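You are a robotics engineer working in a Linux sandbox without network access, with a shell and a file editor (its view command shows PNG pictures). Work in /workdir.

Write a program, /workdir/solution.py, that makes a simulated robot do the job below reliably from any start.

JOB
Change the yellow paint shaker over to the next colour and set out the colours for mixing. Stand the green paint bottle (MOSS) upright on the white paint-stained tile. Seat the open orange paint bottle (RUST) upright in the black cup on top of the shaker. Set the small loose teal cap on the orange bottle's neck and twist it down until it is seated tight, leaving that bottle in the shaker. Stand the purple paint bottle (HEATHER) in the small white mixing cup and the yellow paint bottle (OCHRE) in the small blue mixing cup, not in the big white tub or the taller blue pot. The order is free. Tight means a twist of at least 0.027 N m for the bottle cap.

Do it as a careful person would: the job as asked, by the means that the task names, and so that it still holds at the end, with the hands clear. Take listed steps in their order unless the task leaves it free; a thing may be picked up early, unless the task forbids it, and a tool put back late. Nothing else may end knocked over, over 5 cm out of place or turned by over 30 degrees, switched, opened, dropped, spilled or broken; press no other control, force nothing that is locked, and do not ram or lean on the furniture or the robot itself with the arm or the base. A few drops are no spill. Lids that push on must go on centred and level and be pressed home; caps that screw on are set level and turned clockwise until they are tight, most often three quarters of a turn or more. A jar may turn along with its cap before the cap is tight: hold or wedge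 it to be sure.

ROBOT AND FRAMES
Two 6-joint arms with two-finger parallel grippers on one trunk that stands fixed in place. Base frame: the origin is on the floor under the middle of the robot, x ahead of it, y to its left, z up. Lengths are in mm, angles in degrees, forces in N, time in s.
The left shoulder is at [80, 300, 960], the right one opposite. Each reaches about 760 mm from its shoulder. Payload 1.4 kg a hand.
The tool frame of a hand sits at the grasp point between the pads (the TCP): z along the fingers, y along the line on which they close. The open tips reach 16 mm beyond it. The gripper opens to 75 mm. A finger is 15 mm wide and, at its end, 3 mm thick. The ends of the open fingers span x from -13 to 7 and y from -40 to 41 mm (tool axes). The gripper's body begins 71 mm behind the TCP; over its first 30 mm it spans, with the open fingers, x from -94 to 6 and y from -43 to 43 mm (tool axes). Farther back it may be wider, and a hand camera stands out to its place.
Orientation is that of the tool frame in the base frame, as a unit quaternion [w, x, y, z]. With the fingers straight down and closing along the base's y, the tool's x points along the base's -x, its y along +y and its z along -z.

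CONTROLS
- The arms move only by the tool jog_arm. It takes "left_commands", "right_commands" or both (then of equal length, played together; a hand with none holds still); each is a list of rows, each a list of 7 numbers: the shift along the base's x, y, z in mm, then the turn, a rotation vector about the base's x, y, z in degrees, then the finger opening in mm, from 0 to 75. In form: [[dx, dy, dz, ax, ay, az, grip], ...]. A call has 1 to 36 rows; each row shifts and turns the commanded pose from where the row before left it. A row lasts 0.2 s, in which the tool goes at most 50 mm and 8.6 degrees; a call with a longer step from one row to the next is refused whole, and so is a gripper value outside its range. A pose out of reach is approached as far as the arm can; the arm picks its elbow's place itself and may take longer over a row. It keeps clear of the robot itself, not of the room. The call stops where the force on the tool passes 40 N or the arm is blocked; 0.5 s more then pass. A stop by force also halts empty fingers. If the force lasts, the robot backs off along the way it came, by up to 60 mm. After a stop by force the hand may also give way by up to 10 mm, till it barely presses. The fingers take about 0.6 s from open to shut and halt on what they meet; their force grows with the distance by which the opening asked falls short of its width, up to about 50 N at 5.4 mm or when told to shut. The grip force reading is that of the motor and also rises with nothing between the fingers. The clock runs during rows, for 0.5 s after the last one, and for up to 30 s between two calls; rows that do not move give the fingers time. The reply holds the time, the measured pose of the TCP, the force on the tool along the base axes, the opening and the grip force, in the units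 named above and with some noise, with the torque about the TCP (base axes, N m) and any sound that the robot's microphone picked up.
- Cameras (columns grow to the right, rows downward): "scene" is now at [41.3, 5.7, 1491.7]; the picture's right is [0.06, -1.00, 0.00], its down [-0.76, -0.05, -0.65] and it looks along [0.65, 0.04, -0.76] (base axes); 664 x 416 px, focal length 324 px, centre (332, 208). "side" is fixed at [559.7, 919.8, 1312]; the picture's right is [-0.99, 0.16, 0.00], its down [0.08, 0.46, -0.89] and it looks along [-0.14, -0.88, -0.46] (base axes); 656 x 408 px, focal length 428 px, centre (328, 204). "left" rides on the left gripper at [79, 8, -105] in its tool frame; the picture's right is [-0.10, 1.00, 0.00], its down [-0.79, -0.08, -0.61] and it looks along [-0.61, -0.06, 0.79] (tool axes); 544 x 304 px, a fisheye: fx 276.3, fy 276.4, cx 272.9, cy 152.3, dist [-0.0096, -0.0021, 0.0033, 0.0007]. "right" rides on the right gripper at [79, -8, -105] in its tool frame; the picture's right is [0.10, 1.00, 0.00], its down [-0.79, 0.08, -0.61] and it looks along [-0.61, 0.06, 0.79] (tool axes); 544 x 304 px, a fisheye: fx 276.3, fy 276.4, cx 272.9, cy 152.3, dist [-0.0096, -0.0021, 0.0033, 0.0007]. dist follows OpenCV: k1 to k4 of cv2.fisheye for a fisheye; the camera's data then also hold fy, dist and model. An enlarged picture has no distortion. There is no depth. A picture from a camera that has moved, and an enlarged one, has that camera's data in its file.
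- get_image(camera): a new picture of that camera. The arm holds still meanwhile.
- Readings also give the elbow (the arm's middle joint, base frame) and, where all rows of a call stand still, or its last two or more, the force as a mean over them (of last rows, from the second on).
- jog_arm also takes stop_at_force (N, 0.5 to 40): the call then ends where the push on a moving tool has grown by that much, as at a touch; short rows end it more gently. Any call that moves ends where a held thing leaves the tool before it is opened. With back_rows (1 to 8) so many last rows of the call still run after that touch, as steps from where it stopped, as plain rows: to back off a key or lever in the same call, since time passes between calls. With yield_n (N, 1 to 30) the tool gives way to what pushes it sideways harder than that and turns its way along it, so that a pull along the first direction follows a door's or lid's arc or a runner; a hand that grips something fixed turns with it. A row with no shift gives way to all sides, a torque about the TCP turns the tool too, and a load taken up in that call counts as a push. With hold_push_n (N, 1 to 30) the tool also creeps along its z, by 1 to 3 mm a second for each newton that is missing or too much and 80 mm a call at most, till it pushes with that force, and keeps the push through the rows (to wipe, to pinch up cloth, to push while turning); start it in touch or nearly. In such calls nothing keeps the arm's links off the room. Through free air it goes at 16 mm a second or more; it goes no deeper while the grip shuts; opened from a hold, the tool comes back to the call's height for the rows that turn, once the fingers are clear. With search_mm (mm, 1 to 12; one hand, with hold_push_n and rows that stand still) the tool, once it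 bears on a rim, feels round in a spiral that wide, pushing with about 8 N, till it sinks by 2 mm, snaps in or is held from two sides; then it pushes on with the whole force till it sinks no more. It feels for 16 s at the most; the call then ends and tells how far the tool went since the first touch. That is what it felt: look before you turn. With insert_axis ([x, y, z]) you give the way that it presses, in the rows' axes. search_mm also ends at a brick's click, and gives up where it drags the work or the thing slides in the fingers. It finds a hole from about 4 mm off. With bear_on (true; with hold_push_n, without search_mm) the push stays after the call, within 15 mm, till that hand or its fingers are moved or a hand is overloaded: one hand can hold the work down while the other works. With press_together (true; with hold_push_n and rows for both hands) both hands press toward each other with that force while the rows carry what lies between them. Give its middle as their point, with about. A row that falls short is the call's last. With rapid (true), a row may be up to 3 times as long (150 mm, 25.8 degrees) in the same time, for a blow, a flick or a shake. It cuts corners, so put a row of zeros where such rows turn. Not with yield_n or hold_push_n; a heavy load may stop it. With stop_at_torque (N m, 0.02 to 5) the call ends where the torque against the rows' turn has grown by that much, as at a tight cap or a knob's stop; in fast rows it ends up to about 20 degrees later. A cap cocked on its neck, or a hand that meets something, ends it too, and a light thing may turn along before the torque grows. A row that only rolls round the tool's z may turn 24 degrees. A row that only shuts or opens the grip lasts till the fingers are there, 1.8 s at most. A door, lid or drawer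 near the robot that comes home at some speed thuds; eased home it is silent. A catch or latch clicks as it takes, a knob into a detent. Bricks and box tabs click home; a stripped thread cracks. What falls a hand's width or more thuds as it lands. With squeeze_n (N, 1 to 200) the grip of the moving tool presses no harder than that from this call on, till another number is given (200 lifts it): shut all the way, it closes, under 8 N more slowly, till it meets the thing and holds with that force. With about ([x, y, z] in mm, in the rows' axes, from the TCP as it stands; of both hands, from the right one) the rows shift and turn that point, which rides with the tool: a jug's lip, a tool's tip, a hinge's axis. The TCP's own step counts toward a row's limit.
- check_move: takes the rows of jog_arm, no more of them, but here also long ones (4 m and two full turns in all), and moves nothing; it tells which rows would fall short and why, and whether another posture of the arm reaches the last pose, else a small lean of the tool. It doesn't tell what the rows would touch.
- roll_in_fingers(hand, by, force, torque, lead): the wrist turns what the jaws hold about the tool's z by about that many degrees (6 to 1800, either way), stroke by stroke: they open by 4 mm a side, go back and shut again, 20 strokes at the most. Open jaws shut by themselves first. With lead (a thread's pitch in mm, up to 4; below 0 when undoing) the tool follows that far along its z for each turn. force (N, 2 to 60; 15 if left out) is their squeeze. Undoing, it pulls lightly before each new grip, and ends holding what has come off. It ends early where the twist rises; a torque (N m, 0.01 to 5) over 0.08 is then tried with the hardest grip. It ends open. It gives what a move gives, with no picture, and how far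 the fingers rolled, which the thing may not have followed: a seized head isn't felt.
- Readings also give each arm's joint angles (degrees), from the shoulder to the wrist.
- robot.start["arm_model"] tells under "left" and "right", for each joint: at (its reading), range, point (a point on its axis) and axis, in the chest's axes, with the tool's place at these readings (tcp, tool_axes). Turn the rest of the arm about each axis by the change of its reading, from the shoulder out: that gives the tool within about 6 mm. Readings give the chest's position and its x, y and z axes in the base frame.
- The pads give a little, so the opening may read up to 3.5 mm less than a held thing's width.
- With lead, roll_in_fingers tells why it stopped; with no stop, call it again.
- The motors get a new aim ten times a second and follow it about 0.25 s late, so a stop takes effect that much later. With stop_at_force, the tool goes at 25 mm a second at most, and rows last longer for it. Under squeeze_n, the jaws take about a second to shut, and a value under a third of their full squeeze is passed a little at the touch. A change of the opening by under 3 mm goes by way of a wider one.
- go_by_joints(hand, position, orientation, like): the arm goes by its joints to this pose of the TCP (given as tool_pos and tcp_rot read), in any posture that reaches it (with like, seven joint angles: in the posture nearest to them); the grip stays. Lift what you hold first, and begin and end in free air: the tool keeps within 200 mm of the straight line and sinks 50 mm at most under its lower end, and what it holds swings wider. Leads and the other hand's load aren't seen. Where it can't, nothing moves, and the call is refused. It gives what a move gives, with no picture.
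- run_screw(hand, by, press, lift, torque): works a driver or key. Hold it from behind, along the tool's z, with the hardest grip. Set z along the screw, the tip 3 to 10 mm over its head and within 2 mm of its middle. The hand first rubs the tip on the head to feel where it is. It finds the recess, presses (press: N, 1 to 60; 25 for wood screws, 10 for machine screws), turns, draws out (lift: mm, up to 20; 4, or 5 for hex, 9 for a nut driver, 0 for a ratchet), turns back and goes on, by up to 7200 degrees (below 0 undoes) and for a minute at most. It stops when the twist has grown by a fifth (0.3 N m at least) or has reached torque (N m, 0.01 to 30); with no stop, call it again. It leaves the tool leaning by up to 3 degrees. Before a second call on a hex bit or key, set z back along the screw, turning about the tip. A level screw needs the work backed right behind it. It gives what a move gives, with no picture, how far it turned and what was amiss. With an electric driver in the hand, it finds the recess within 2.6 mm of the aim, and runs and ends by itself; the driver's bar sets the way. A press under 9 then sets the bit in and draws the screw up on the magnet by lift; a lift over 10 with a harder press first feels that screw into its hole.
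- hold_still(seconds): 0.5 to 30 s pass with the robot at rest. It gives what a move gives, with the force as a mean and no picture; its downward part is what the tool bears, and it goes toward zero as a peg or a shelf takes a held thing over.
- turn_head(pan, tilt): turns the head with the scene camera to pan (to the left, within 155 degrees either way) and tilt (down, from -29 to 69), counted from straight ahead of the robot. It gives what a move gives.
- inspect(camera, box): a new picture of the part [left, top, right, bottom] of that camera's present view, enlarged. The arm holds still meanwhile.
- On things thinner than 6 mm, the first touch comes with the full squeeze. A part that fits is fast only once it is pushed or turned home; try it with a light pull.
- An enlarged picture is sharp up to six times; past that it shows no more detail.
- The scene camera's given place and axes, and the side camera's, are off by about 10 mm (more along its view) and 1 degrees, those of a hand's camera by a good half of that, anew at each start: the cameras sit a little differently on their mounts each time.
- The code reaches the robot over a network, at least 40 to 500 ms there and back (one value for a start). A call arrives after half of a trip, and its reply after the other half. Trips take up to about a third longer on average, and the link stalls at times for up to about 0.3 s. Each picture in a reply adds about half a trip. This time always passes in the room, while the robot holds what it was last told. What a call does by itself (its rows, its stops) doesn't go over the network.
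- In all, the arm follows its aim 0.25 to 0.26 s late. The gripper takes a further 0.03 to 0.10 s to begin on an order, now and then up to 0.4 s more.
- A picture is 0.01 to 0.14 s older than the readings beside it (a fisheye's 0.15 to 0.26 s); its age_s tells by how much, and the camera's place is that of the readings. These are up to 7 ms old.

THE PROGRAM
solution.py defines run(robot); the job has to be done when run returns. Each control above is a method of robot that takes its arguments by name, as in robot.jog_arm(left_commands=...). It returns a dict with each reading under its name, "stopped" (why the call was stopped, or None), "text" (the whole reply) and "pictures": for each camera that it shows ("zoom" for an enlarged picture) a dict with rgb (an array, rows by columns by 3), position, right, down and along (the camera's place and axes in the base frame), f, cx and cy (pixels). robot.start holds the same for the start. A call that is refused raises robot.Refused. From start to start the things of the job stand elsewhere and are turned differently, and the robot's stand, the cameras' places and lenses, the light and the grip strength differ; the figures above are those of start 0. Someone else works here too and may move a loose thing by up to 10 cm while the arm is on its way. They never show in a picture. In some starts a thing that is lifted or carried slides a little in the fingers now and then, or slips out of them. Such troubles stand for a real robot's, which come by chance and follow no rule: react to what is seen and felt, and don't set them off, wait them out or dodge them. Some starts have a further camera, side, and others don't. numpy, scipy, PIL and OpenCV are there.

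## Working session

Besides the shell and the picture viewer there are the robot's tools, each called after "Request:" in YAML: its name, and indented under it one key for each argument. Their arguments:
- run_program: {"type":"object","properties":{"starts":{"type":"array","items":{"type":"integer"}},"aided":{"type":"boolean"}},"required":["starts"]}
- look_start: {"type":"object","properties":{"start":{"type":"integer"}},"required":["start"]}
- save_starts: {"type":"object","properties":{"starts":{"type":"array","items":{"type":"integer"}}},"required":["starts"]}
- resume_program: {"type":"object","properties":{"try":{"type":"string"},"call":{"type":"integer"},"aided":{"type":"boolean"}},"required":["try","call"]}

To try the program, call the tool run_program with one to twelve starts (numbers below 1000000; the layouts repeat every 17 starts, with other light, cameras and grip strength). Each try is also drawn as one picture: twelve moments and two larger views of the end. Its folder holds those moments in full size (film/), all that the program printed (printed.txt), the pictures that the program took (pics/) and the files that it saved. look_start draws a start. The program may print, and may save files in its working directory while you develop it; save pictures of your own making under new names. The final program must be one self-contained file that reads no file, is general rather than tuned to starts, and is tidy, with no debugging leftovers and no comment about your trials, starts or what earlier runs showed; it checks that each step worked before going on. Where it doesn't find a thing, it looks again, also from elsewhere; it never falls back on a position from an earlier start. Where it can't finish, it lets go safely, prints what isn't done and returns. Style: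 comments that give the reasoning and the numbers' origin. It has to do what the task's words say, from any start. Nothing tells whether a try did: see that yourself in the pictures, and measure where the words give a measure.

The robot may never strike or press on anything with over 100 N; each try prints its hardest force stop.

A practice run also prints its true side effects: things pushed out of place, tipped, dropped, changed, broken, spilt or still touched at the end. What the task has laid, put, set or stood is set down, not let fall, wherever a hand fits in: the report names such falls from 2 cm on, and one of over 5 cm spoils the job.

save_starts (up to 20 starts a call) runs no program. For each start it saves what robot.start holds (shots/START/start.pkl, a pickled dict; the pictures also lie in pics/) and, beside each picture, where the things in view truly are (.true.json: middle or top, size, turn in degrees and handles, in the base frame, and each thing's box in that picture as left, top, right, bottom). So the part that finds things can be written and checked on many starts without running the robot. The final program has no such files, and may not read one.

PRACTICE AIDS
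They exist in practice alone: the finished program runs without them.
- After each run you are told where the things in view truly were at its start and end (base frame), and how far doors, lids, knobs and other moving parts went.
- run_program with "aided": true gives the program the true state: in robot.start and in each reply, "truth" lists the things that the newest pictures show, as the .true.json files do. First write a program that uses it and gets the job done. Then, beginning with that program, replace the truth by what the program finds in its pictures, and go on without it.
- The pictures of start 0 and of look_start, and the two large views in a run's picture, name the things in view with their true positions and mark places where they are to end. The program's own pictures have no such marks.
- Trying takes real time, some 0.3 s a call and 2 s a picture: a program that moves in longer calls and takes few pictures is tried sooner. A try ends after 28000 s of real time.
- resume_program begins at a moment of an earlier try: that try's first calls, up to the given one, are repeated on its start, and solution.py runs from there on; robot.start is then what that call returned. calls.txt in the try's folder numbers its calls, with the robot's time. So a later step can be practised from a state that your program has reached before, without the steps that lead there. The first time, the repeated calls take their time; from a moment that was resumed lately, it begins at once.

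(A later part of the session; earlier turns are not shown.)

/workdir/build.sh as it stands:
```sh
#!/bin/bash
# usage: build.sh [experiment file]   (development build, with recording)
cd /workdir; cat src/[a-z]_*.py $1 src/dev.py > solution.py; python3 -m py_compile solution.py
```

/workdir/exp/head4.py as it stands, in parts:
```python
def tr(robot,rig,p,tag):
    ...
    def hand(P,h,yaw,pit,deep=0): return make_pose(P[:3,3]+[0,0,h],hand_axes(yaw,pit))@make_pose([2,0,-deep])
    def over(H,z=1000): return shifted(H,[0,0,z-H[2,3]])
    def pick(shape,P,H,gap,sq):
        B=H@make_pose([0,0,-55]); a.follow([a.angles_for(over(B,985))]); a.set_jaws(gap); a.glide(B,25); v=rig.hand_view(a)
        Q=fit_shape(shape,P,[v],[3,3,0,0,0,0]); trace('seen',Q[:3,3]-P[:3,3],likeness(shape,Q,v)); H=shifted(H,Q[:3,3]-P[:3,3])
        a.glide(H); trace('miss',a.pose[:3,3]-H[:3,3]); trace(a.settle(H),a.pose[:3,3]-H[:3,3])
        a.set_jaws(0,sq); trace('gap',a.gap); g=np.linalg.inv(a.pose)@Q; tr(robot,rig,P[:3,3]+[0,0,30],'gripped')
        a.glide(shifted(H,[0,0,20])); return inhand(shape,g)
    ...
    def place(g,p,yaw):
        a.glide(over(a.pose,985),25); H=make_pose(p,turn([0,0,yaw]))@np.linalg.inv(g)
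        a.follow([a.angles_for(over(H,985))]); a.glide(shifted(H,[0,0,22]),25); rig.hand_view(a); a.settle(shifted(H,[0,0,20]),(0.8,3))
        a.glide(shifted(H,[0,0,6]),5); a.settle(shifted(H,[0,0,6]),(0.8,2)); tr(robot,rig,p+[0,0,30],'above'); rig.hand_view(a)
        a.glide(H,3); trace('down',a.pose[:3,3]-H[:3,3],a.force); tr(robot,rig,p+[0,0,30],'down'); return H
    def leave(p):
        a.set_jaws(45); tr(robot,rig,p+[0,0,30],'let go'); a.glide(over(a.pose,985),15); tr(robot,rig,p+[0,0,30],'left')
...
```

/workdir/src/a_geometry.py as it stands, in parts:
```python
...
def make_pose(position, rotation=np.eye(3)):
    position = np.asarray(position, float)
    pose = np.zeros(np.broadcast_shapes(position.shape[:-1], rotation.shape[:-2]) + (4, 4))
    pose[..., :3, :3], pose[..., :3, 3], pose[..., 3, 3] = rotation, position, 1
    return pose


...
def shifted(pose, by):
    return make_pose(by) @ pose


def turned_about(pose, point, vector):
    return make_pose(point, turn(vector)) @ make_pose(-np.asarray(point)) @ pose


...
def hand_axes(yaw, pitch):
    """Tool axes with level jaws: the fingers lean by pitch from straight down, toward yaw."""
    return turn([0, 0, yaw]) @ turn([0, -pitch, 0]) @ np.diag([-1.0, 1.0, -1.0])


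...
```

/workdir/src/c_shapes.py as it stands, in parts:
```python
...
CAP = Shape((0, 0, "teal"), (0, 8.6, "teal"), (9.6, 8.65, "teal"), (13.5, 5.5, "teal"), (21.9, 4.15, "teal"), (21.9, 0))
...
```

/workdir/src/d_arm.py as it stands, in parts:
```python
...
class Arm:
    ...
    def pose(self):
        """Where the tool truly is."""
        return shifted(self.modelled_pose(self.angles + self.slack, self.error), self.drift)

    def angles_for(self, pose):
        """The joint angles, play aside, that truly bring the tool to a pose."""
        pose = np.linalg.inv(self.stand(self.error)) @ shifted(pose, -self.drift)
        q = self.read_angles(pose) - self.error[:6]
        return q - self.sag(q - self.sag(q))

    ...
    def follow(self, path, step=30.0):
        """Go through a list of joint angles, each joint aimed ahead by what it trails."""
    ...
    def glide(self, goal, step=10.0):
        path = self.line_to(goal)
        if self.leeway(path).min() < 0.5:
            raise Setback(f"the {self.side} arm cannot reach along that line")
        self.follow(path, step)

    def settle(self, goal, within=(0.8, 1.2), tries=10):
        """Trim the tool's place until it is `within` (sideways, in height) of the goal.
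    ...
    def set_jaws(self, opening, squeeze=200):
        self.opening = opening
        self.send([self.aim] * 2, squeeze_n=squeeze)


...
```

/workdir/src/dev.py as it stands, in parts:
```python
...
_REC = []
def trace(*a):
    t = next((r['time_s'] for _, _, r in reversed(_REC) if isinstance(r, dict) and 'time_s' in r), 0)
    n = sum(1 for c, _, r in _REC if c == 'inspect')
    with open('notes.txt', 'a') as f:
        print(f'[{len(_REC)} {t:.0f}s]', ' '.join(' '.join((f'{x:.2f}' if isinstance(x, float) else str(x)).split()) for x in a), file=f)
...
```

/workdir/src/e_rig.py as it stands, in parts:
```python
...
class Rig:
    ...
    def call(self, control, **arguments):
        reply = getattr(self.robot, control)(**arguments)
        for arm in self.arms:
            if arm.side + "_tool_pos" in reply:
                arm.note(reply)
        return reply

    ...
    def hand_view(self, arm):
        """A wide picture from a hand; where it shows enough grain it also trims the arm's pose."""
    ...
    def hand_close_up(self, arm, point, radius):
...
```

```bash
cd /workdir; cat src/e_rig.py; cat src/dev.py
```

```text
# ---------------------------------------------------------------- the robot as a whole

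class Rig:
    """Both arms and the cameras, calibrated against the bench."""

    FINGERTIP = np.array([5.5, 39.5, 16.0])  # the open tip's corner nearest the hand camera
    WIDE_BOX = [102.0, 52.0, 442.0, 252.0]  # 74 degrees of a hand camera: both tips and the bench
    WOOD_RGB = np.array([180.0, 140.0, 100.0])  # the bench in neutral light

    def __init__(self, robot):
        self.robot = robot
        self.arms = [Arm(self, "left"), Arm(self, "right")]
        self.left, self.right = self.arms
        self.head_error = np.zeros(6)
        self.gains = {}
        self.map = None

    def call(self, control, **arguments):
        reply = getattr(self.robot, control)(**arguments)
        for arm in self.arms:
            if arm.side + "_tool_pos" in reply:
                arm.note(reply)
        return reply

    def enlarge(self, camera, box):
        reply = self.robot.inspect(camera=camera, box=[float(edge) for edge in box])
        view = View(reply["pictures"]["zoom"], camera)
        view.gain = self.gains.get(camera, view.gain)
        view.screens = [part for arm in self.arms for part in arm.parts()]
        return view

    def head_view(self, box):
        view = self.enlarge("scene", box)
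        view.pose = view.told @ nudge(self.head_error)
        return view

    def turn_head(self, pan, tilt):
        self.call("turn_head", pan=pan, tilt=tilt)
        self.call("hold_still", seconds=0.5)
        rows, columns = self.robot.start["pictures"]["scene"]["rgb"].shape[:2]
        self.whole_scene = self.head_view([0, 0, columns, rows])

    def survey(self):
        """The part of the bench that the arms reach, stitched from fourfold enlargements."""
        whole = self.whole_scene
        size = np.array(whole.rgb.shape[1::-1])
        corners = whole.project([[x, y, BENCH] for x in (270, 950) for y in (-560, 640)])
        low, high = np.clip(corners.min(0), 0, size).round(), np.clip(corners.max(0), 0, size).round()
        tile = size // 4
        counts = np.ceil((high - low) / (tile - 2)).astype(int)
        return stitch([self.head_view([u, v, u + tile[0], v + tile[1]])
                       for v in np.linspace(low[1], high[1] - tile[1], counts[1]).round()
                       for u in np.linspace(low[0], high[0] - tile[0], counts[0]).round()])

    def head_close_up(self, point, radius):
        whole = self.whole_scene
        size = np.array(whole.rgb.shape[1::-1])
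        # More than sixfold shows no more detail.
        half = size / 2 * max(1 / 6, 2 * radius * whole.f / np.linalg.norm(point - whole.eye) / size[1])
        middle = np.clip(whole.project(point), half, size - half)
        return self.head_view([*(middle - half), *(middle + half)])

    def hand_picture(self, arm, box):
        view = self.enlarge(arm.side, box)
        arm.pass_through(arm.read_angles(view.told @ np.linalg.inv(arm.mount)))
        view.pose = arm.pose @ arm.camera_mount(arm.error)
        return view

    def hand_view(self, arm):
        """A wide picture from a hand; where it shows enough grain it also trims the arm's pose."""
        view = self.hand_picture(arm, self.WIDE_BOX)
        before = arm.pose[:3, 3]
        if self.map.register(view, before, (0.6, 0.08), (8, 3)):
            miss = (view.pose @ np.linalg.inv(arm.camera_mount(arm.error)))[:3, 3] - before
            swing = arm.jacobian(arm.angles)[:3, 0]
            arm.slack[0] = np.clip(arm.slack[0] + miss @ swing / (swing @ swing), -arm.PLAY[0], arm.PLAY[0])
            arm.drift = arm.drift + before + miss - arm.pose[:3, 3]
            trace("reg", arm.side, miss, arm.drift)
        else:
            trace("reg failed", arm.side)
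        return view

    def hand_close_up(self, arm, point, radius):
        lens = self.robot.start["pictures"][arm.side]
        local = transform(np.linalg.inv(arm.pose @ arm.camera_mount(arm.error)), point)
        # A fisheye's radius grows with the angle; its small distortion doesn't matter for aiming.
        off_axis = np.arctan2(np.hypot(*local[:2]), local[2])
        middle = [lens["cx"], lens["cy"]] + lens["f"] * off_axis * unit(local[:2])
        half = min(140, lens["f"] * radius / np.linalg.norm(local))
        middle = np.clip(middle, half, np.array(lens["rgb"].shape[1::-1]) - half)
        return self.hand_picture(arm, [*(middle - half), *(middle + half)])

    # -- calibration

    def rest_angles(self, arm):
        """Swung out to the side, beside the bench and out of the head's view."""
        return arm.read_angles(make_pose([120, 560 * arm.outward, BENCH + 215], hand_axes(70 * arm.outward, 10)))

    def clear_the_view(self):
        """From wherever they begin, lift the hands over all the paint things and swing them aside."""
        for arm in self.arms:
            pose = arm.pose
            rise = max(0, BENCH + 200 - pose[2, 3])
            # The wrist can point straight down only low or near, so the hand draws back as it rises.
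            back = unit((arm.shoulder - pose[:3, 3]) * [1, 1, 0])
            arm.follow([arm.read_angles(shifted(pose, rise * (UP + 0.6 * back))), self.rest_angles(arm)])

    def calibrate(self):
        """Find the true poses of the head camera and the arms. Returns a survey of the bench."""
        self.turn_head(0, 50)
        survey = self.survey()
        self.map = GrainMap(survey)
        shots, tips = [], {}
        for arm in self.arms:
            views = []
            # Distance, swing inward, height, then the hand's own yaw and pitch: varied, so
            # that each joint's error shows by itself, and 50 mm above the loaded shaker.
            for far, swing, high, yaw, pitch in ((370, -10, 190, 0, 5), (420, -5, 200, 50, 30),
                                                 (560, 5, 215, 0, 50), (440, 15, 195, -50, 30),
                                                 (400, 25, 250, 0, 25), (430, 30, 190, 55, 25),
                                                 (550, 42, 200, -10, 42), (450, 38, 190, -40, 25)):
                heading = -swing * arm.outward
                place = arm.shoulder * [1, 1, 0] + turn([0, 0, heading]) @ [far, 0, BENCH + high]
                arm.follow([arm.read_angles(make_pose(place, hand_axes(heading - yaw * arm.outward, pitch)))], 40)
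                view = self.hand_picture(arm, self.WIDE_BOX)
                views.append(view)
                matches = self.map.register(view, view.eye, (20, 5), (50, 8, 3))
                if matches:
                    shots.append((arm, arm.angles + arm.slack, view.pose, matches))
            arm.follow([self.rest_angles(arm)], 40)
            tips[arm] = self.fingertips(arm, views)
            trace("calibration shots", arm.side, sum(shot[0] is arm for shot in shots))
            if sum(shot[0] is arm for shot in shots) < 4:
                raise Setback(f"the {arm.side} hand's camera does not recognise the bench")
            self.gains[arm.side] = self.white_balance(views)
        self.gains["scene"] = self.white_balance([survey])
        self.fit_errors(shots, tips)
        for view in (survey, self.whole_scene):
            view.pose, view.gain = view.told @ nudge(self.head_error), self.gains["scene"]
        self.map = GrainMap(survey)
        return survey

    def white_balance(self, views):
        """Gains that give the bench's wood the same colour in every camera and light."""
        points, samples = self.map.points[::8, ::8][self.map.wood[::8, ::8]], []
        for view in views:
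            pixels = view.project(points)
            u, v = pixels[view.contains(pixels)].astype(int).T
            samples.append(view.rgb[v, u])
        samples = np.vstack(samples).astype(float)
        samples = samples[samples[:, 0] > 0.6 * np.percentile(samples[:, 0], 80)]  # not the fingers
        return self.WOOD_RGB / np.median(samples, axis=0)

    def fingertips(self, arm, views):
        """Rays to both open fingertips: the points of what is dark in all pictures."""
        brightest = np.sort([view.rgb[..., 0] for view in views], axis=0)[-2]
        brightest = cv2.resize(brightest, None, fx=4, fy=4, interpolation=cv2.INTER_CUBIC)
        view, rays = views[0], []
        for side in (-1, 1):
            tip = transform(np.linalg.inv(arm.mount), self.FINGERTIP * [1, side, 1])
            corner = (4 * (view.centre + view.f * tip[:2] / tip[2] - 70)).astype(int)
            window = brightest[corner[1]:corner[1] + 600, corner[0]:corner[0] + 560]
            _, dark = cv2.threshold(window, 0, 1, cv2.THRESH_BINARY_INV | cv2.THRESH_OTSU)
            _, labels, stats, _ = cv2.connectedComponentsWithStats(dark)
            finger = np.argwhere(labels == 1 + stats[1:, cv2.CC_STAT_AREA].argmax())[:, ::-1]
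            finger = (finger + corner + 0.5) / 4 - 0.5
            along = finger @ unit(arm.mount[2, :2])
            rays.append(view.rays(finger[along > along.max() - 1].mean(0))[:2])
        return np.array(rays)

    def fit_errors(self, shots, tips):
        """One least-squares fit of the head's and both arms' errors to all that was seen."""
        head, terms = self.map.camera, []
        for arm, q, camera, (rays, places, weights) in shots:
            # The arm model is good to 0.3 mm and 0.05 degrees. That error is common to all
            # of a picture's matches, so it is whitened out rather than counted for each.
            misfit = grain_misfit(camera, rays, places, weights).ravel()
            common = np.array([grain_misfit(camera @ nudge(step), rays, places, weights).ravel() - misfit
                               for step in np.diag([0.3] * 3 + [0.05] * 3)]).T
            basis, sizes, _ = np.linalg.svd(common, full_matrices=False)
            terms.append((arm, q, rays, transform(np.linalg.inv(head), places), places[:, 2], weights,
                          basis, 1 - 1 / np.sqrt(1 + sizes ** 2)))

        def split(x):
            return dict(zip(self.arms, x[6:].reshape(2, -1)))

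        def residuals(x):
            errors, parts = split(x), []
            mounts = {arm: arm.camera_mount(errors[arm]) for arm in self.arms}
            for arm, q, rays, head_rays, heights, weights, basis, shrink in terms:
                places = meet_level(head @ nudge(x), head_rays, heights)
                r = grain_misfit(arm.modelled_pose(q, errors[arm]) @ mounts[arm], rays, places, weights).ravel()
                parts.append(r - basis @ (shrink * (r @ basis)))
            for arm in self.arms:
                local = transform(np.linalg.inv(mounts[arm]), self.FINGERTIP * [[1, -1, 1], [1, 1, 1]])
                parts.append((local[:, :2] / local[:, 2:] - tips[arm]).ravel() / 0.0015)
            return np.concatenate(parts)

        x, sd = solve(residuals, np.r_[10, 10, 20, 1, 1, 1, Arm.ERROR_SPREAD, Arm.ERROR_SPREAD], 5, 6.0)
        self.head_error = x[:6]
        for arm, error in split(x).items():
            arm.error = error
            trace("calibrated", arm.side, error)
        trace("head", x[:6], "rms", residuals(x).std(), "tips", residuals(x)[-8:])
        self.tips = tips  # DEV


import pickle as _pickle, time as _time, traceback as _tb
np.set_printoptions(suppress=True, linewidth=220, precision=2)
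_REC = []
def trace(*a):
    t = next((r['time_s'] for _, _, r in reversed(_REC) if isinstance(r, dict) and 'time_s' in r), 0)
    n = sum(1 for c, _, r in _REC if c == 'inspect')
    with open('notes.txt', 'a') as f:
        print(f'[{len(_REC)} {t:.0f}s]', ' '.join(' '.join((f'{x:.2f}' if isinstance(x, float) else str(x)).split()) for x in a), file=f)
class Recorder:
    def __init__(s, robot): s._r = robot; s.start = robot.start; s.Refused = robot.Refused
    def __getattr__(s, name):
        def f(**k):
            try: r = getattr(s._r, name)(**k)
            except s.Refused as e:
                _REC.append((name, k, str(e))); trace('REFUSED', name, e); raise
            _REC.append((name, k, r))
            if 'truth' in r: s.truth = r['truth']
            for key in r:
                if 'sound' in key or 'heard' in key or 'short' in key: trace('REPLY', key, r[key])
            if r.get('stopped'): trace('STOPPED', r['stopped'])
            return r
        return f
_run = run
def run(robot):
    try: _run(Recorder(robot))
    except Exception: trace(_tb.format_exc()); raise
    finally:
        if 'replay' not in vars(robot):
            slim = [(c, k, {**r, 'pictures': {n: {a: b for a, b in p.items() if a != 'rgb'} for n, p in r['pictures'].items()}} if isinstance(r, dict) else r) for c, k, r in _REC]
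            _pickle.dump((robot.start, slim), open('rec.pkl', 'wb'))
```

```bash
cd /workdir; cat exp/common.py exp/head4.py exp/e5.py; cat replay.py vw.py mont.py truth.py
```

```text
def true_things(robot, rig):
    T={}
    for c,k,r in _REC:
        if isinstance(r,dict):
            tr=r.get('truth') or []
            for t in (tr['things'] if isinstance(tr,dict) else tr):
                if 'foot_top_z' in t: T[(t['name'],tuple(np.round(np.array(t['centre'][:2])/15)),round(t['foot_top_z'][0]/20))]=t
    foot=lambda t:np.array([*t['centre'][:2],t['foot_top_z'][0]])
    by=lambda n:sorted([foot(t) for t in T.values() if t['name']==n],key=lambda p:p[1])
    B=by('paint bottle'); C=by('mixing cup'); g=[b for b in B if b[2]>850][0]; B=[b for b in B if b[2]<850]
    return dict(green=g,purple=B[0],yellow=B[1],orange=B[2],white=C[0],blue=C[1],tile=by('palette tile')[0],shaker=by('paint shaker')[0],cap=[c for c in by('bottle cap') if c[2]<820][0])
def tr(robot,rig,p,tag):
    v=rig.head_close_up(p,50); t=robot.truth; t=t['things'] if isinstance(t,dict) else t
    if 'side' in robot.start['pictures']:
        s=View(robot.start['pictures']['side'],'side'); u=s.project(p); robot.inspect(camera='side',box=[u[0]-55,u[1]-34,u[0]+55,u[1]+34])
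        t=t+(robot.truth['things'] if isinstance(robot.truth,dict) else robot.truth)
    t={x['name']:x for x in t if 'centre' in x and np.linalg.norm(np.array(x['centre'])-p)<75}
    o=[f"{n[-3:]} {np.array(t[n]['centre']).astype(int)} y{t[n]['yaw']:.0f} t{t[n]['tilt']}" for n in('paint bottle','bottle cap') if n in t]
    if len(o)==2: o.append('rel %d'%((t['bottle cap']['yaw']-t['paint bottle']['yaw'])%360))
    trace(tag,*o,'cup',t.get('shaker cup',{}).get('now'))
def run(robot):
    rig=Rig(robot); rig.clear_the_view(); sv=rig.calibrate(); a=rig.left
    def find(shape,col,z,xm=820):
        G=np.array(np.meshgrid(np.arange(300,xm,4),np.arange(0,600,4),[z])).reshape(3,-1).T
        return fit_shape(shape,search(shape,col,sv,G)[1],[sv],[5,5,0,0,0,0])
    GS,OS=bottle_shape('green',1),bottle_shape('orange',0)
    G,O,C=find(GS,'green',866),find(OS,'orange',800),find(CAP,'teal',800,500); T=true_things(robot,rig)
    tile=T['tile']+(G[:3,3]-T['green'])+[0,0,7]
    def hand(P,h,yaw,pit,deep=0): return make_pose(P[:3,3]+[0,0,h],hand_axes(yaw,pit))@make_pose([2,0,-deep])
    def over(H,z=1000): return shifted(H,[0,0,z-H[2,3]])
    def pick(shape,P,H,gap,sq):
        B=H@make_pose([0,0,-55]); a.follow([a.angles_for(over(B,985))]); a.set_jaws(gap); a.glide(B,25); v=rig.hand_view(a)
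        Q=fit_shape(shape,P,[v],[3,3,0,0,0,0]); trace('seen',Q[:3,3]-P[:3,3],likeness(shape,Q,v)); H=shifted(H,Q[:3,3]-P[:3,3])
        a.glide(H); trace('miss',a.pose[:3,3]-H[:3,3]); trace(a.settle(H),a.pose[:3,3]-H[:3,3])
        a.set_jaws(0,sq); trace('gap',a.gap); g=np.linalg.inv(a.pose)@Q; tr(robot,rig,P[:3,3]+[0,0,30],'gripped')
        a.glide(shifted(H,[0,0,20])); return inhand(shape,g)
    def inhand(shape,g):
        v=rig.hand_close_up(a,transform(a.pose@g,[0,0,shape.height/2]),shape.size*1.4)
        Q=fit_shape(shape,a.pose@g,[v],[3,0.5,3,1,5,1],a.pose); trace('in hand',Q[:3,3]-(a.pose@g)[:3,3],turn_vector(Q[:3,:3]),likeness(shape,Q,v),a.gap); return np.linalg.inv(a.pose)@Q
    def place(g,p,yaw):
        a.glide(over(a.pose,985),25); H=make_pose(p,turn([0,0,yaw]))@np.linalg.inv(g)
        a.follow([a.angles_for(over(H,985))]); a.glide(shifted(H,[0,0,22]),25); rig.hand_view(a); a.settle(shifted(H,[0,0,20]),(0.8,3))
        a.glide(shifted(H,[0,0,6]),5); a.settle(shifted(H,[0,0,6]),(0.8,2)); tr(robot,rig,p+[0,0,30],'above'); rig.hand_view(a)
        a.glide(H,3); trace('down',a.pose[:3,3]-H[:3,3],a.force); tr(robot,rig,p+[0,0,30],'down'); return H
    def leave(p):
        a.set_jaws(45); tr(robot,rig,p+[0,0,30],'let go'); a.glide(over(a.pose,985),15); tr(robot,rig,p+[0,0,30],'left')
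    g=pick(GS,G,hand(G,34,-15,30,3),50,15); place(g,tile,20); leave(tile)
    g=pick(OS,O,hand(O,38,-15,30,3),42,15); place(g,G[:3,3],0); leave(G[:3,3])
    v=rig.head_close_up(G[:3,3],60); a.glide(a.pose@make_pose([30,0,-15])); w=rig.hand_view(a)
    B=fit_shape(OS,G,[w],[3,3,0,0,0,0]); trace('bottle',B[:3,3]-G[:3,3],fit_shape(OS,G,[v],[3,3,0,0,0,0])[:3,3]-G[:3,3])
    g=pick(CAP,C,hand(C,9,0,40,9),40,12); p=B[:3,3]+[0,0,53.5]; H=place(g,p,25)
    for stroke,down in enumerate((2,2,2,2,1,1,2,2)):
        H=shifted(H,[0,0,-0.3])
        K=shifted(H,[0,0,-1-stroke]); a.glide(K,3); trace('pressed',a.pose[:3,3]-H[:3,3],a.force,_REC[-1][2]['text'].split('head pan')[-1][25:]); tr(robot,rig,p,'pressed')
        for k in (1,2):
            path=[a.angles_for(turned_about(K,p,[0,0,-t])) for t in np.linspace(45*k-40,45*k,10)]
            a.follow(path); trace('turned',a.pose[:3,3]-turned_about(H,p,[0,0,-45*k])[:3,3],a.force,a.gap,_REC[-1][2]['left_ft_torque']); tr(robot,rig,p,'stroke')
        a.glide(turned_about(H,p,[0,0,-90]),3); a.settle(turned_about(H,p,[0,0,-90]),tries=3)
        a.set_jaws(32); tr(robot,rig,p,'open')
        a.follow([a.angles_for(turned_about(H,p,[0,0,-t])) for t in np.linspace(85,0,20)]); a.settle(H); rig.hand_close_up(a,p,35); a.set_jaws(0,15)
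    for up in (4,8,12,16):
        a.set_jaws(32); a.glide(shifted(H,[0,0,up])); a.settle(shifted(H,[0,0,up])); a.set_jaws(0,8); trace('up',up,a.gap,a.pose[2,3]); tr(robot,rig,p,'nose')
    leave(B[:3,3])
import pickle,cv2,glob,importlib.util,sys,os,numpy as np
class Done(BaseException): pass
def load(run):
    start,rec=pickle.load(open(f'/workdir/runs/{run}/rec.pkl','rb'))
    files=iter(sorted(glob.glob(f'/workdir/runs/{run}/pics/*_zoom.png'),key=lambda f:int(f.split('/')[-1].split('_')[0])))
    for c,k,r in rec:
        if isinstance(r,dict) and 'zoom' in r['pictures']: r['pictures']['zoom']['file']=next(files,None)
    return start,rec
def withpic(run,i,r):
    for n,p in r['pictures'].items():
        if 'rgb' not in p: p['rgb']=cv2.imread(p['file'])[...,::-1].copy()
    return r
class Replay:
    class Refused(Exception): pass
    def __init__(s,run,stop=10**9): s.run=run; s.start,s.rec=load(run); s.i=0; s.replay=True; s.stop=stop
    def __getattr__(s,name):
        def f(**k):
            if s.i>=min(len(s.rec),s.stop): raise Done()
            c,_,r=s.rec[s.i]
            if c!=name: print('replay diverged at',s.i,c,name); raise Done()
            s.i+=1
            if isinstance(r,str): raise s.Refused(r)
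            return withpic(s.run,s.i-1,r)
        return f
def module(path='/workdir/solution.py',quiet=False):
    sp=importlib.util.spec_from_file_location('S',path); S=importlib.util.module_from_spec(sp); sys.modules['S']=S; sp.loader.exec_module(S)
    S.trace=(lambda *a:None) if quiet else (lambda *a:print(' '.join(' '.join((f'{x:.2f}' if isinstance(x,float) else str(x)).split()) for x in a)))
    return S
import replay,pickle,numpy as np,cv2,mont
S=replay.module(quiet=True)
def views(s,run='008'):
    T,V=pickle.load(open(f'/workdir/runs/{run}_start{s}/views.pkl','rb')); out=[]
    for n,d in V:
        v=S.View.__new__(S.View); vars(v).update(d); out.append((n,v))
    return T,out
def draw(v,items,crop=None,out=240):
    im=(255*((v.rgb*v.gain).clip(0,255)/255)**0.8).astype(np.uint8)[...,::-1].copy(); k=1; o=np.zeros(2)
    if crop:
        sh,P=items[0]; m=S.transform(P,[0,0,sh.height/2]); c=v.project(m); h=crop*sh.size*v.f/S.seen_from(v.pose,m)[2]; k=out/2/h; o=c-h
        im=cv2.warpAffine(im,np.c_[k*np.eye(2),-k*o],(out,out),flags=cv2.INTER_CUBIC)
    for sh,P in items:
        for u in S.edge_probes(sh,P,v)[1]: cv2.circle(im,tuple(((u-o)*k*16).astype(int)),8,(0,255,0),-1,cv2.LINE_AA,4)
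        for u in S.find_edges(sh,P,v,1)[1]: cv2.circle(im,tuple(((u-o)*k*16).astype(int)),8,(0,0,255),-1,cv2.LINE_AA,4)
    return im
SH=lambda:dict(green=(S.bottle_shape('green',1),'green'),purple=(S.bottle_shape('purple',1),'purple'),yellow=(S.bottle_shape('yellow',1),'yellow'),orange=(S.bottle_shape('orange',0),'orange'),white=(S.cup_shape('white'),'white'),blue=(S.cup_shape('blue'),'blue'),shaker=(S.SHAKER,'yellow'),cap=(S.CAP,'teal'))
import sys,cv2,numpy as np
def mont(files,out,cols=2,scale=1.0,labels=True):
    ims=[cv2.imread(f) if isinstance(f,str) else f for f in files]
    ims=[cv2.resize(i,None,fx=scale,fy=scale,interpolation=cv2.INTER_AREA if scale<1 else cv2.INTER_CUBIC) for i in ims]
    h=max(i.shape[0] for i in ims); w=max(i.shape[1] for i in ims)
    rows=-(-len(ims)//cols); M=np.zeros((rows*h,cols*w,3),np.uint8)
    for k,i in enumerate(ims):
        y,x=k//cols*h,k%cols*w
        M[y:y+i.shape[0],x:x+i.shape[1]]=i
        if labels and isinstance(files[k],str): cv2.putText(M,files[k].split('/')[-1][:-4],(x+3,y+12),0,0.45,(0,255,0),1)
    cv2.imwrite(out,M)
if __name__=='__main__':
    mont(sys.argv[3:],'/workdir/v/a.png',int(sys.argv[1]),float(sys.argv[2]))
import json,glob,pickle
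def truth(s):
    T={}
    for f in glob.glob(f'shots/{s}/pics/*.true.json'):
        for t in json.load(open(f))['things']:
            T[(t['name'],tuple(t.get('centre',t.get('top'))))]=t
    return list(T.values())
if __name__=='__main__':
  for s in range(20):
    d=pickle.load(open(f'shots/{s}/start.pkl','rb'))
    print(s,d['left_tool_pos'],d['right_tool_pos'],d['head pan, tilt'],d['chest position'],d['chest axes'][0], list(d['pictures']))
    for t in sorted(truth(s),key=lambda t:t['name']):
        if t['name']=='bottle cap' and t['centre'][2]>830: continue
        if t['name'] in('shaker cup','paint shaker cup'): continue
        print('    ',t['name'],t.get('centre',t.get('top')),t.get('size'),t.get('yaw'))
```

View /workdir/start0/pics/000_scene.png

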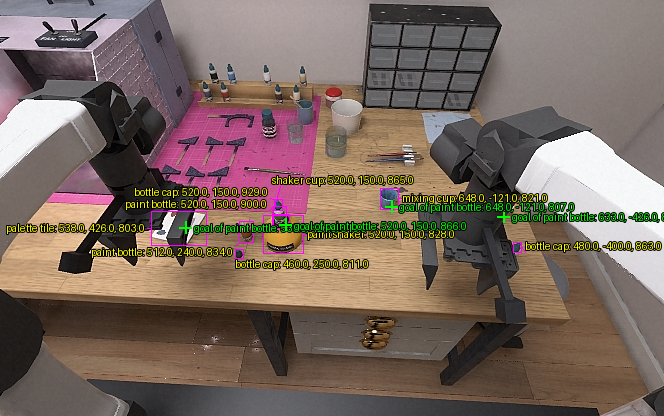

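```bash
cd /workdir; cat t_two.py; ls runs/010_start0 runs/010_start0/film; cat runs/010_start0/notes.txt | cut -c1-220 | head -120; cat runs/010_start0/printed.txt
```

```text
import replay,pickle,numpy as np,sys,types,itertools
from scipy.spatial import cKDTree
S=replay.module(quiet=True); from S import *
rig=Rig(types.SimpleNamespace(start=pickle.load(open('shots/0/start.pkl','rb')))); L,R=rig.arms
def cloud(sol,box,st):
    G=np.array(np.meshgrid(*[np.arange(a,b+.01,st) for a,b in box])).reshape(3,-1).T; d=sol.distances(G); return G[(d<=0.01)&(d>-st*1.1)]
F=cloud(Arm.FINGERS[1],[(-94.5,6.5),(0,27),(-68,16)],1.0)
Fc=F[F[:,0]>=np.interp(F[:,2],[-52,-41,-29,16],[-94,-70,-50,-6.5])]
Bd=cloud(Arm.HAND[0],[(-94,6),(-43,43),(-108,-62)],2.0)
def hand(F,g): return np.vstack([F+[0,g/2,0],(F+[0,g/2,0])*[1,-1,1],Bd])
foot=np.array([520,200,866.])
yaws=range(0,-121,-15); print(list(yaws))
for tilt,yr,pr in((0,88,76),(0,88,79),(8,88,76)):
    B=make_pose(foot+[0,0,12*np.sin(np.radians(tilt))],turn(turn([0,0,yr])@[0,tilt,0]))
    H=B@make_pose([0,0,17],hand_axes(yr,pr+tilt))@make_pose([0,0,-11]); trees=[cKDTree(transform(H,hand(f,24))) for f in (F,Fc)]; print('tilt',tilt,'pitch',pr)
    for pl,h in((30,59.5),(45,60),(60,60),(75,60),(90,59),(60,70),(90,70)):
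        o=[]
        for t,f in zip(trees,(F,Fc)):
            row=''
            for yaw in yaws:
                K=B@make_pose([0,0,h],hand_axes(yaw,pl))@make_pose([0,0,-11]); ql=L.angles_for(K)
                row+='   .' if L.leeway(ql)<2 else f'{min(t.query(transform(K,hand(f,g)[::2]),distance_upper_bound=25)[0].min() for g in ((17,25) if h<65 else (9,17))):4.0f}'
            o.append(row)
        print(pl,h,' |'.join(o))
runs/010_start0:
calls.txt
film
film.png
notes.txt
pics
printed.txt
rec.pkl
solution.py

runs/010_start0/film:
00_0s.png
01_28s.png
02_49s.png
03_74s.png
04_99s.png
05_127s.png
06_150s.png
07_186s.png
08_232s.png
09_286s.png
10_335s.png
11_402s.png
[30 42s] calibration shots left 8
[47 74s] calibration shots right 8
[47 74s] calibrated left [-1.42 0.01 0.53 2.16 -1.31 2.67 -1.05 -2.22 0.01 0.12 0.08 -0.65 0.61 2.99 -3.7 0.08 -0.51 0. ]
[47 74s] calibrated right [ 1.4 0.38 0.63 -1.39 0.42 3.45 0.9 2.11 -2.61 0.67 0.19 -0.33 -0.55 -3.02 -1.84 0.01 -1.02 0. ]
[47 74s] head [-1.35 9.87 9.65 -0.11 0.22 -0.51] rms 0.82 tips [ 1.22 -0.11 -1.81 0.06 0.66 0.75 -0.34 -0.49]
[51 83s] reg left [ 0.57 -0.67 1. ] [ 0.71 -0.25 1. ]
[51 83s] seen [0.11 0.03 0. ] [0.76]
[52 86s] miss [-0.31 1.75 -2.18]
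[57 90s] True [ 0.45 -0.08 0.77]
[58 92s] gap 24.10
[60 92s] gripped tle [520 149 900] y-91 t0 cap [520 149 929] y-91 t0 rel 0 cup -0.00
[62 94s] in hand [-1.18 0.24 0.36] [1.19 1.31 0.26] [0.77] 24.10
[66 101s] reg left [ 0.11 0.31 -0.96] [ 0.89 -0.2 0.04]
[73 106s] above tle [544 426 845] y-71 t1 cap [544 426 873] y-71 t1 rel 0 cup None
[74 106s] reg left [ 0.06 0.01 -0.64] [ 0.96 -0.18 -0.6 ]
[75 108s] down [-0.62 0.07 1.14] [3.5 1.7 0.8]
[77 108s] down tle [544 426 843] y-71 t1 cap [543 426 871] y-71 t1 rel 0 cup None
[80 110s] let go tle [544 426 841] y-71 t0 cap [544 426 870] y-71 t0 rel 0 cup None
[83 113s] left tle [544 426 841] y-71 t0 cap [544 426 870] y-71 t0 rel 0 cup None
[87 118s] reg left [ 0.94 -0.12 2.42] [ 1.89 -0.3 1.82]
[87 118s] seen [-0.08 0.08 0. ] [0.66]
[88 121s] miss [-1.43 0.74 -2.1 ]
[93 125s] True [0.52 0.2 0.03]
[94 127s] gap 24.10
[96 127s] gripped tle [512 240 835] y-106 t0 cap [460 250 811] y-90 t0 rel 16 cup None
[98 129s] in hand [-1.64 0.8 1.25] [0.56 1.92 0.07] [0.54] 24.10
[102 134s] reg left [-1.54 -0.57 -1.17] [0.66 0.09 0.65]
[109 140s] above tle [521 149 904] y-106 t2 cup -0.00
[110 140s] reg left [ 0.43 -1.36 -0.39] [ 1.09 -1.27 0.26]
[111 142s] down [-0.42 0.12 -0.31] [ 7.9 -3. 1.3]
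[113 142s] down tle [520 150 900] y-106 t1 cup 0.20
[116 143s] let go tle [520 150 900] y-106 t0 cup -0.00
[119 146s] left tle [520 150 900] y-106 t0 cup -0.00
[122 148s] reg left [-0.53 1.25 0.34] [ 0.56 -0.02 0.6 ]
[122 148s] bottle [ 0.29 -0.13 0. ] [ 0.21 -0.2 0. ]
[126 153s] reg left [ 1.38 -1.06 2.16] [ 2.04 -0.26 2.76]
[126 153s] seen [0.05 0.07 0. ] [0.67]
[127 156s] miss [-2.09 1.48 2.33]
[137 164s] False [-1.78 1.16 1.72]
[138 166s] gap 17.00
[140 166s] gripped cap [463 251 811] y-90 t0 cup None
[142 168s] in hand [1.54 0.58 0.56] [-0.58 0.25 -0.13] [0.73] 17.00
[146 174s] reg left [-1.61 0.33 -2.43] [0.5 0.27 0.33]
[150 177s] above tle [520 150 900] y-106 t0 cap [520 149 937] y-65 t1 rel 41 cup None
[151 177s] reg left [ 0.2 -0.45 0.39] [0.81 0.16 0.72]
[152 179s] down [ 1.15 -1.11 1.31] [0.6 0. 2.2]
[154 179s] down tle [521 150 900] y-106 t1 cap [522 149 933] y-65 t1 rel 41 cup None
[155 180s] pressed [ 1.26 -0.37 1.61] [1. 0.5 1.9] 
[157 180s] pressed tle [521 150 900] y-106 t1 cap [522 149 933] y-65 t1 rel 41 cup 0.20
[158 183s] turned [ 1.48 -0.47 1.59] [ 2.9 -1.5 0.6] 17.00 [-0.03, -0.01, 0.07]
[160 183s] stroke tle [521 150 900] y-107 t0 cap [523 148 933] y-110 t0 rel 357 cup -0.00
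[161 186s] turned [ 1.69 -0.52 1.24] [-5.4 0.4 0.7] 17.00 [0.04, 0.0, 0.06]
[163 186s] stroke tle [521 150 900] y-111 t1 cap [522 147 933] y-155 t1 rel 316 cup 0.60
[170 191s] open tle [521 150 900] y-111 t0 cap [522 148 933] y-155 t1 rel 316 cup -0.00
[176 200s] pressed [-0.02 0.35 -1.2 ] [ 6.3 -3.6 2.2] 
[178 200s] pressed tle [521 150 900] y-111 t0 cap [521 150 931] y-154 t0 rel 317 cup -0.00
[179 203s] turned [ 0.73 0.32 -1.74] [ 4.4 -2.3 1.8] 16.90 [0.04, 0.1, 0.05]
[181 203s] stroke tle [523 148 900] y-127 t1 cap [522 148 931] y161 t1 rel 288 cup -0.00
[182 205s] turned [ 1.37 0.56 -1.65] [-7. 0.3 0.3] 16.90 [0.02, -0.06, 0.09]
[184 205s] stroke tle [522 147 901] y-137 t1 cap [521 148 930] y116 t1 rel 253 cup -0.00
[190 210s] open tle [521 148 900] y-137 t0 cap [521 148 930] y116 t0 rel 253 cup -0.00
[197 220s] pressed [-0.2 -0.16 -1.48] [ 1.8 -0.4 3. ] 
[199 220s] pressed tle [520 149 900] y-137 t0 cap [520 149 930] y116 t0 rel 253 cup 0.50
[200 222s] turned [ 0.04 0.41 -1.57] [-2.7 0.2 0.3] 17.00 [0.02, -0.02, 0.15]
[202 222s] stroke tle [520 149 900] y-139 t0 cap [520 149 930] y71 t0 rel 210 cup -0.00
[203 225s] turned [ 0.88 -0.14 -1.47] [-4.9 0.2 -1. ] 17.00 [0.01, -0.02, 0.08]
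[205 225s] stroke tle [521 148 900] y-143 t0 cap [520 148 929] y26 t1 rel 169 cup 0.40
[209 228s] open tle [521 148 900] y-143 t0 cap [521 148 930] y26 t0 rel 169 cup -0.00
[217 238s] pressed [-0.3 -0.18 -1.89] [-3.9 2.5 1.7] 
[219 238s] pressed tle [521 149 899] y-143 t1 cap [520 149 929] y26 t1 rel 169 cup 1.10
[220 241s] turned [ 0.33 0.12 -1.36] [ 2.8 -1.5 1.7] 16.90 [0.04, 0.08, 0.08]
[222 241s] stroke tle [521 149 900] y-144 t0 cap [521 149 929] y-18 t0 rel 126 cup 0.20
[223 244s] turned [ 0.89 -0.33 -1.91] [-5. 1.1 0.3] 16.90 [0.04, -0.04, 0.04]
[225 244s] stroke tle [521 148 900] y-149 t1 cap [521 148 929] y-63 t1 rel 86 cup 0.90
[229 246s] open tle [520 148 900] y-149 t0 cap [520 148 929] y-63 t0 rel 86 cup -0.00
[236 256s] pressed [ 1.12 -0.65 -2.1 ] [1.3 0. 3.5] 
[238 256s] pressed tle [520 148 899] y-149 t0 cap [521 148 927] y-63 t0 rel 86 cup 1.80
[239 259s] turned [ 1.88 0.04 -1.17] [ 3.4 -2.4 2.9] 17.00 [-0.02, 0.11, 0.08]
[241 259s] stroke tle [522 149 900] y-157 t0 cap [522 149 929] y-107 t0 rel 50 cup 0.40
[242 262s] turned [ 2.61 -0.7 -1.64] [-6.4 0.6 0.3] 17.00 [-0.01, 0.0, 0.12]
[244 262s] stroke tle [523 149 900] y-165 t1 cap [522 148 928] y-153 t1 rel 12 cup 0.70
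[251 268s] open tle [521 150 900] y-165 t0 cap [521 150 929] y-152 t0 rel 13 cup -0.00
[260 279s] pressed [ 0.44 0.15 -3.53] [-3.3 2.8 2.7] 
[262 279s] pressed tle [521 149 899] y-165 t0 cap [521 149 927] y-152 t1 rel 13 cup 1.70
[263 282s] turned [ 1.87 0.64 -2.43] [ 2.6 -1.1 2. ] 16.80 [0.06, 0.11, 0.08]
[265 282s] stroke tle [523 149 900] y-174 t1 cap [523 149 928] y163 t1 rel 337 cup 0.60
[266 285s] turned [ 2.46 1.15 -3.1 ] [-5.7 0.2 0.5] 16.80 [0.04, -0.02, 0.1]
[268 285s] stroke tle [523 150 899] y152 t2 cap [522 149 927] y119 t2 rel 327 cup 1.60
[275 290s] open tle [522 150 900] y152 t0 cap [522 150 929] y118 t0 rel 326 cup -0.00
[281 299s] pressed [ 0.29 0.74 -3.08] [0. 0.3 4.9] 
[283 299s] pressed tle [522 150 898] y152 t1 cap [522 151 927] y119 t1 rel 327 cup 1.90
[284 302s] turned [ 2.57 2.61 -2.23] [ 2.7 -0.8 2.5] 16.90 [0.06, 0.12, 0.1]
[286 302s] stroke tle [524 152 900] y110 t3 cap [526 151 928] y76 t3 rel 326 cup 1.40
[287 305s] turned [ 4.44 -1.84 -0.69] [ 1.4 -1.6 2.7] 16.70 [0.07, 0.06, 0.11]
[289 305s] stroke tle [524 148 901] y69 t9 cap [525 144 929] y36 t9 rel 327 cup 0.70
[296 310s] open tle [521 150 902] y69 t7 cap [521 146 930] y36 t7 rel 327 cup -0.00
[310 326s] REPLY heard click
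[310 326s] pressed [ 0.8 0.27 -5.49] [ 0.5 -1.2 4.4] : click
[312 326s] pressed tle [523 149 898] y76 t1 cap [523 150 926] y42 t1 rel 326 cup 2.60
[313 329s] turned [ 1.54 3.09 -3.79] [ 1.2 -0.3 2.6] 16.40 [0.06, 0.11, 0.12]
[315 329s] stroke tle [523 152 899] y32 t2 cap [524 151 927] y-2 t2 rel 326 cup 1.50
[316 331s] turned [ 2.66 1.07 -3.24] [-6.7 0.8 0.9] 16.40 [0.02, 0.0, 0.11]
[318 331s] stroke tle [523 150 899] y-8 t3 cap [523 148 928] y-47 t3 rel 321 cup 1.50
[325 337s] open tle [519 151 900] y-9 t0 cap [519 151 929] y-47 t0 rel 322 cup -0.00
[345 360s] up 4 15.90 936.65
[347 360s] nose tle [519 150 900] y-5 t0 cap [520 150 929] y-43 t0 rel 322 cup -0.00
[359 372s] up 8 15.70 941.22
[361 372s] nose tle [519 149 901] y-5 t2 cap [519 149 929] y-43 t2 rel 322 cup -0.00
[374 385s] up 12 11.70 945.29
[376 385s] nose tle [519 150 900] y-2 t1 cap [520 150 928] y-41 t1 rel 321 cup 0.30
[389 398s] up 16 7.90 947.63
[391 398s] nose tle [519 150 899] y-1 t1 cap [519 149 927] y-40 t1 rel 321 cup 1.70
[394 400s] let go tle [519 150 900] y-1 t0 cap [519 150 929] y-40 t0 rel 321 cup -0.00
[397 402s] left tle [519 150 900] y-1 t0 cap [519 150 929] y-40 t0 rel 321 cup -0.00
```

View /workdir/runs/010_start0/film.png

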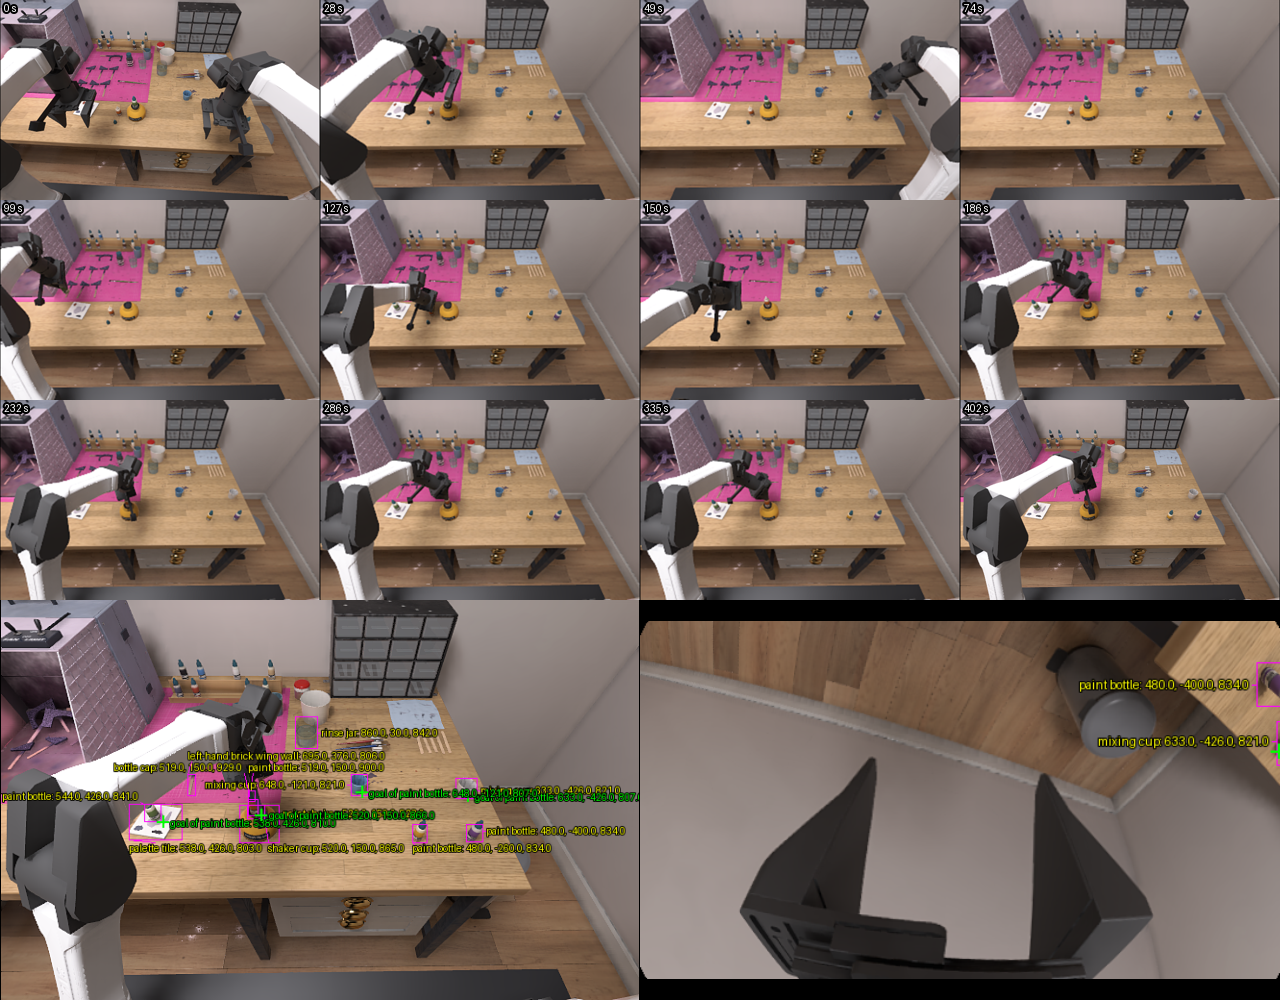

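```bash
cd /workdir; ls runs/010_start0/pics | wc -l; ls runs/010_start0/pics | tail -30; cat shots/0/pics/000_scene.true.json | head -150
```

```text
306
361_zoom.json
361_zoom.png
362_zoom.json
362_zoom.png
374_zoom.json
374_zoom.png
384_zoom.json
384_zoom.png
385_zoom.json
385_zoom.png
399_zoom.json
399_zoom.png
400_zoom.json
400_zoom.png
414_zoom.json
414_zoom.png
415_zoom.json
415_zoom.png
430_zoom.json
430_zoom.png
431_zoom.json
431_zoom.png
433_zoom.json
433_zoom.png
434_zoom.json
434_zoom.png
436_zoom.json
436_zoom.png
437_zoom.json
437_zoom.png
{"time_s": 0.0, "things": [{"name": "paint bottle", "centre": [520.0, 150.0, 900.0], "size": [25.0, 25.0, 69.0], "yaw": -90.0, "tilt": 0, "foot_top_z": [866.0, 935.0], "box": [273, 206, 286, 225]}, {"name": "palette tile", "centre": [538.0, 426.0, 803.0], "size": [100.0, 100.0, 7.0], "yaw": -11.0, "tilt": 0, "foot_top_z": [800.0, 807.0], "box": [151, 211, 206, 245]}, {"name": "paint bottle", "centre": [512.0, 240.0, 834.0], "size": [25.0, 25.0, 69.0], "yaw": -106.0, "tilt": 0, "foot_top_z": [800.0, 869.0], "box": [239, 221, 253, 242]}, {"name": "paint shaker cup", "top": [520.0, 150.0, 866.0], "size": [30.0, 30.0], "yaw": -90.0}, {"name": "paint bottle", "centre": [480.0, -400.0, 834.0], "size": [25.0, 25.0, 69.0], "yaw": -90.0, "tilt": 0, "foot_top_z": [800.0, 869.0]}, {"name": "mixing cup", "centre": [633.0, -426.0, 821.0], "size": [48.0, 47.0, 42.0], "yaw": 66.0, "tilt": 0, "foot_top_z": [800.0, 842.0]}, {"name": "paint bottle", "centre": [480.0, -260.0, 834.0], "size": [25.0, 25.0, 69.0], "yaw": -90.0, "tilt": 0, "foot_top_z": [800.0, 869.0]}, {"name": "mixing cup", "centre": [648.0, -121.0, 821.0], "size": [48.0, 47.0, 42.0], "yaw": 20.0, "tilt": 0, "foot_top_z": [800.0, 842.0], "box": [380, 188, 398, 209]}, {"name":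 "bottle cap", "centre": [480.0, -260.0, 863.0], "size": [18.0, 18.0, 22.0], "yaw": -90.0, "tilt": 0, "foot_top_z": [851.0, 874.0]}, {"name": "bottle cap", "centre": [460.0, 250.0, 811.0], "size": [18.0, 18.0, 22.0], "yaw": -90.0, "tilt": 0, "foot_top_z": [800.0, 822.0], "box": [235, 249, 243, 258]}, {"name": "bottle cap", "centre": [520.0, 150.0, 929.0], "size": [18.0, 18.0, 22.0], "yaw": -90.0, "tilt": 0, "foot_top_z": [917.0, 940.0], "box": [274, 199, 282, 210]}, {"name": "shaker cup", "centre": [520.0, 150.0, 865.0], "moves": "slides", "axis": [0.0, 0.0, -1.0], "now": -0.0, "shut_open": [0.0, 4.0], "box": [272, 214, 289, 228]}, {"name": "paint shaker", "centre": [520.0, 150.0, 828.0], "size": [100.0, 100.0, 56.0], "yaw": -90.0, "tilt": 0, "foot_top_z": [800.0, 856.0], "box": [263, 215, 303, 253]}, {"name": "bottle cap", "centre": [480.0, -400.0, 863.0], "size": [18.0, 18.0, 22.0], "yaw": -90.0, "tilt": 0, "foot_top_z": [851.0, 874.0], "box": [513, 242, 521, 252]}]}
```

```bash
cd /workdir; cat > exp/e6.py <<'EOF'
    g=pick(CAP,C,hand(C,11,0,35,11),40,12); p=B[:3,3]+[0,0,53.5]; H=place(g,p,-20); leave(B[:3,3])
    r=rig.right
    def tip(P,h,yaw,pit,deep): return make_pose(P[:3,3]+[0,0,h],hand_axes(yaw,pit))@make_pose([0,0,-deep])
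    def wrench(n=6):
        W=np.array([[*x['right_force'],*x['right_ft_torque'],*x['left_force'],*x['left_ft_torque']] for x in [rig.call('hold_still',seconds=0.5) for _ in range(n)]]); W[:,3:6]*=100; W[:,9:]*=100; return W.mean(0),W.std(0)
    L0=tip(B,61,-35,55,12.5); a.follow([a.angles_for(over(L0@make_pose([0,0,-60]),1000))]); a.set_jaws(26)
    R=tip(B,17.5,88,75,12.5); Rb=R@make_pose([0,0,-60]); r.follow([r.angles_for(over(Rb,1030))]); r.set_jaws(36); r.glide(shifted(Rb,[0,0,8]),20); rig.hand_view(r)
    r.glide(shifted(R,[0,-18,6])); rig.hand_view(r); r.glide(R,4); trace('R',r.settle(R),r.pose[:3,3]-R[:3,3]); rig.hand_view(r); tr(robot,rig,p,'R there')
    r.set_jaws(0,25); trace('R gap',r.gap); tr(robot,rig,p,'R holds'); trace(*wrench())
    a.glide(L0@make_pose([0,0,-40])); rig.hand_view(a); a.glide(L0,5)
    for stroke,sq in enumerate((6,6,6,6,6,6,6,4,4,6,8,12,20,30,50)):
        try:
            trace('L',a.settle(L0),a.pose[:3,3]-L0[:3,3]); rig.hand_view(a); rig.hand_close_up(r,p-[0,0,15],50); a.set_jaws(0,sq); trace('stroke',stroke,'sq',sq,a.gap); tr(robot,rig,p,'shut')
            for k in (1,2):
                a.follow([a.angles_for(turned_about(L0,p,[0,0,-t])) for t in np.linspace(26*k-22,26*k,8)]); 
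                trace('turned',a.pose[:3,3]-turned_about(L0,p,[0,0,-26*k])[:3,3],a.gap,r.gap,r.pose[:3,3]-R[:3,3]); tr(robot,rig,p,'stroke')
            w1,s1=wrench(); a.set_jaws(26); w0,s0=wrench(); trace('dW',w1-w0); tr(robot,rig,p,'open')
            a.follow([a.angles_for(turned_about(L0,p,[0,0,-t])) for t in np.linspace(48,0,12)])
        except Setback as e:
            trace('SETBACK',e,_REC[-1][2]['text']); a.set_jaws(26); a.glide(L0)
    a.glide(a.pose@make_pose([0,0,-50])); r.set_jaws(36); r.glide(Rb); tr(robot,rig,p,'end')
EOF
./build.sh "exp/common.py exp/head4.py exp/e6.py"
```

```text
(no output)
```

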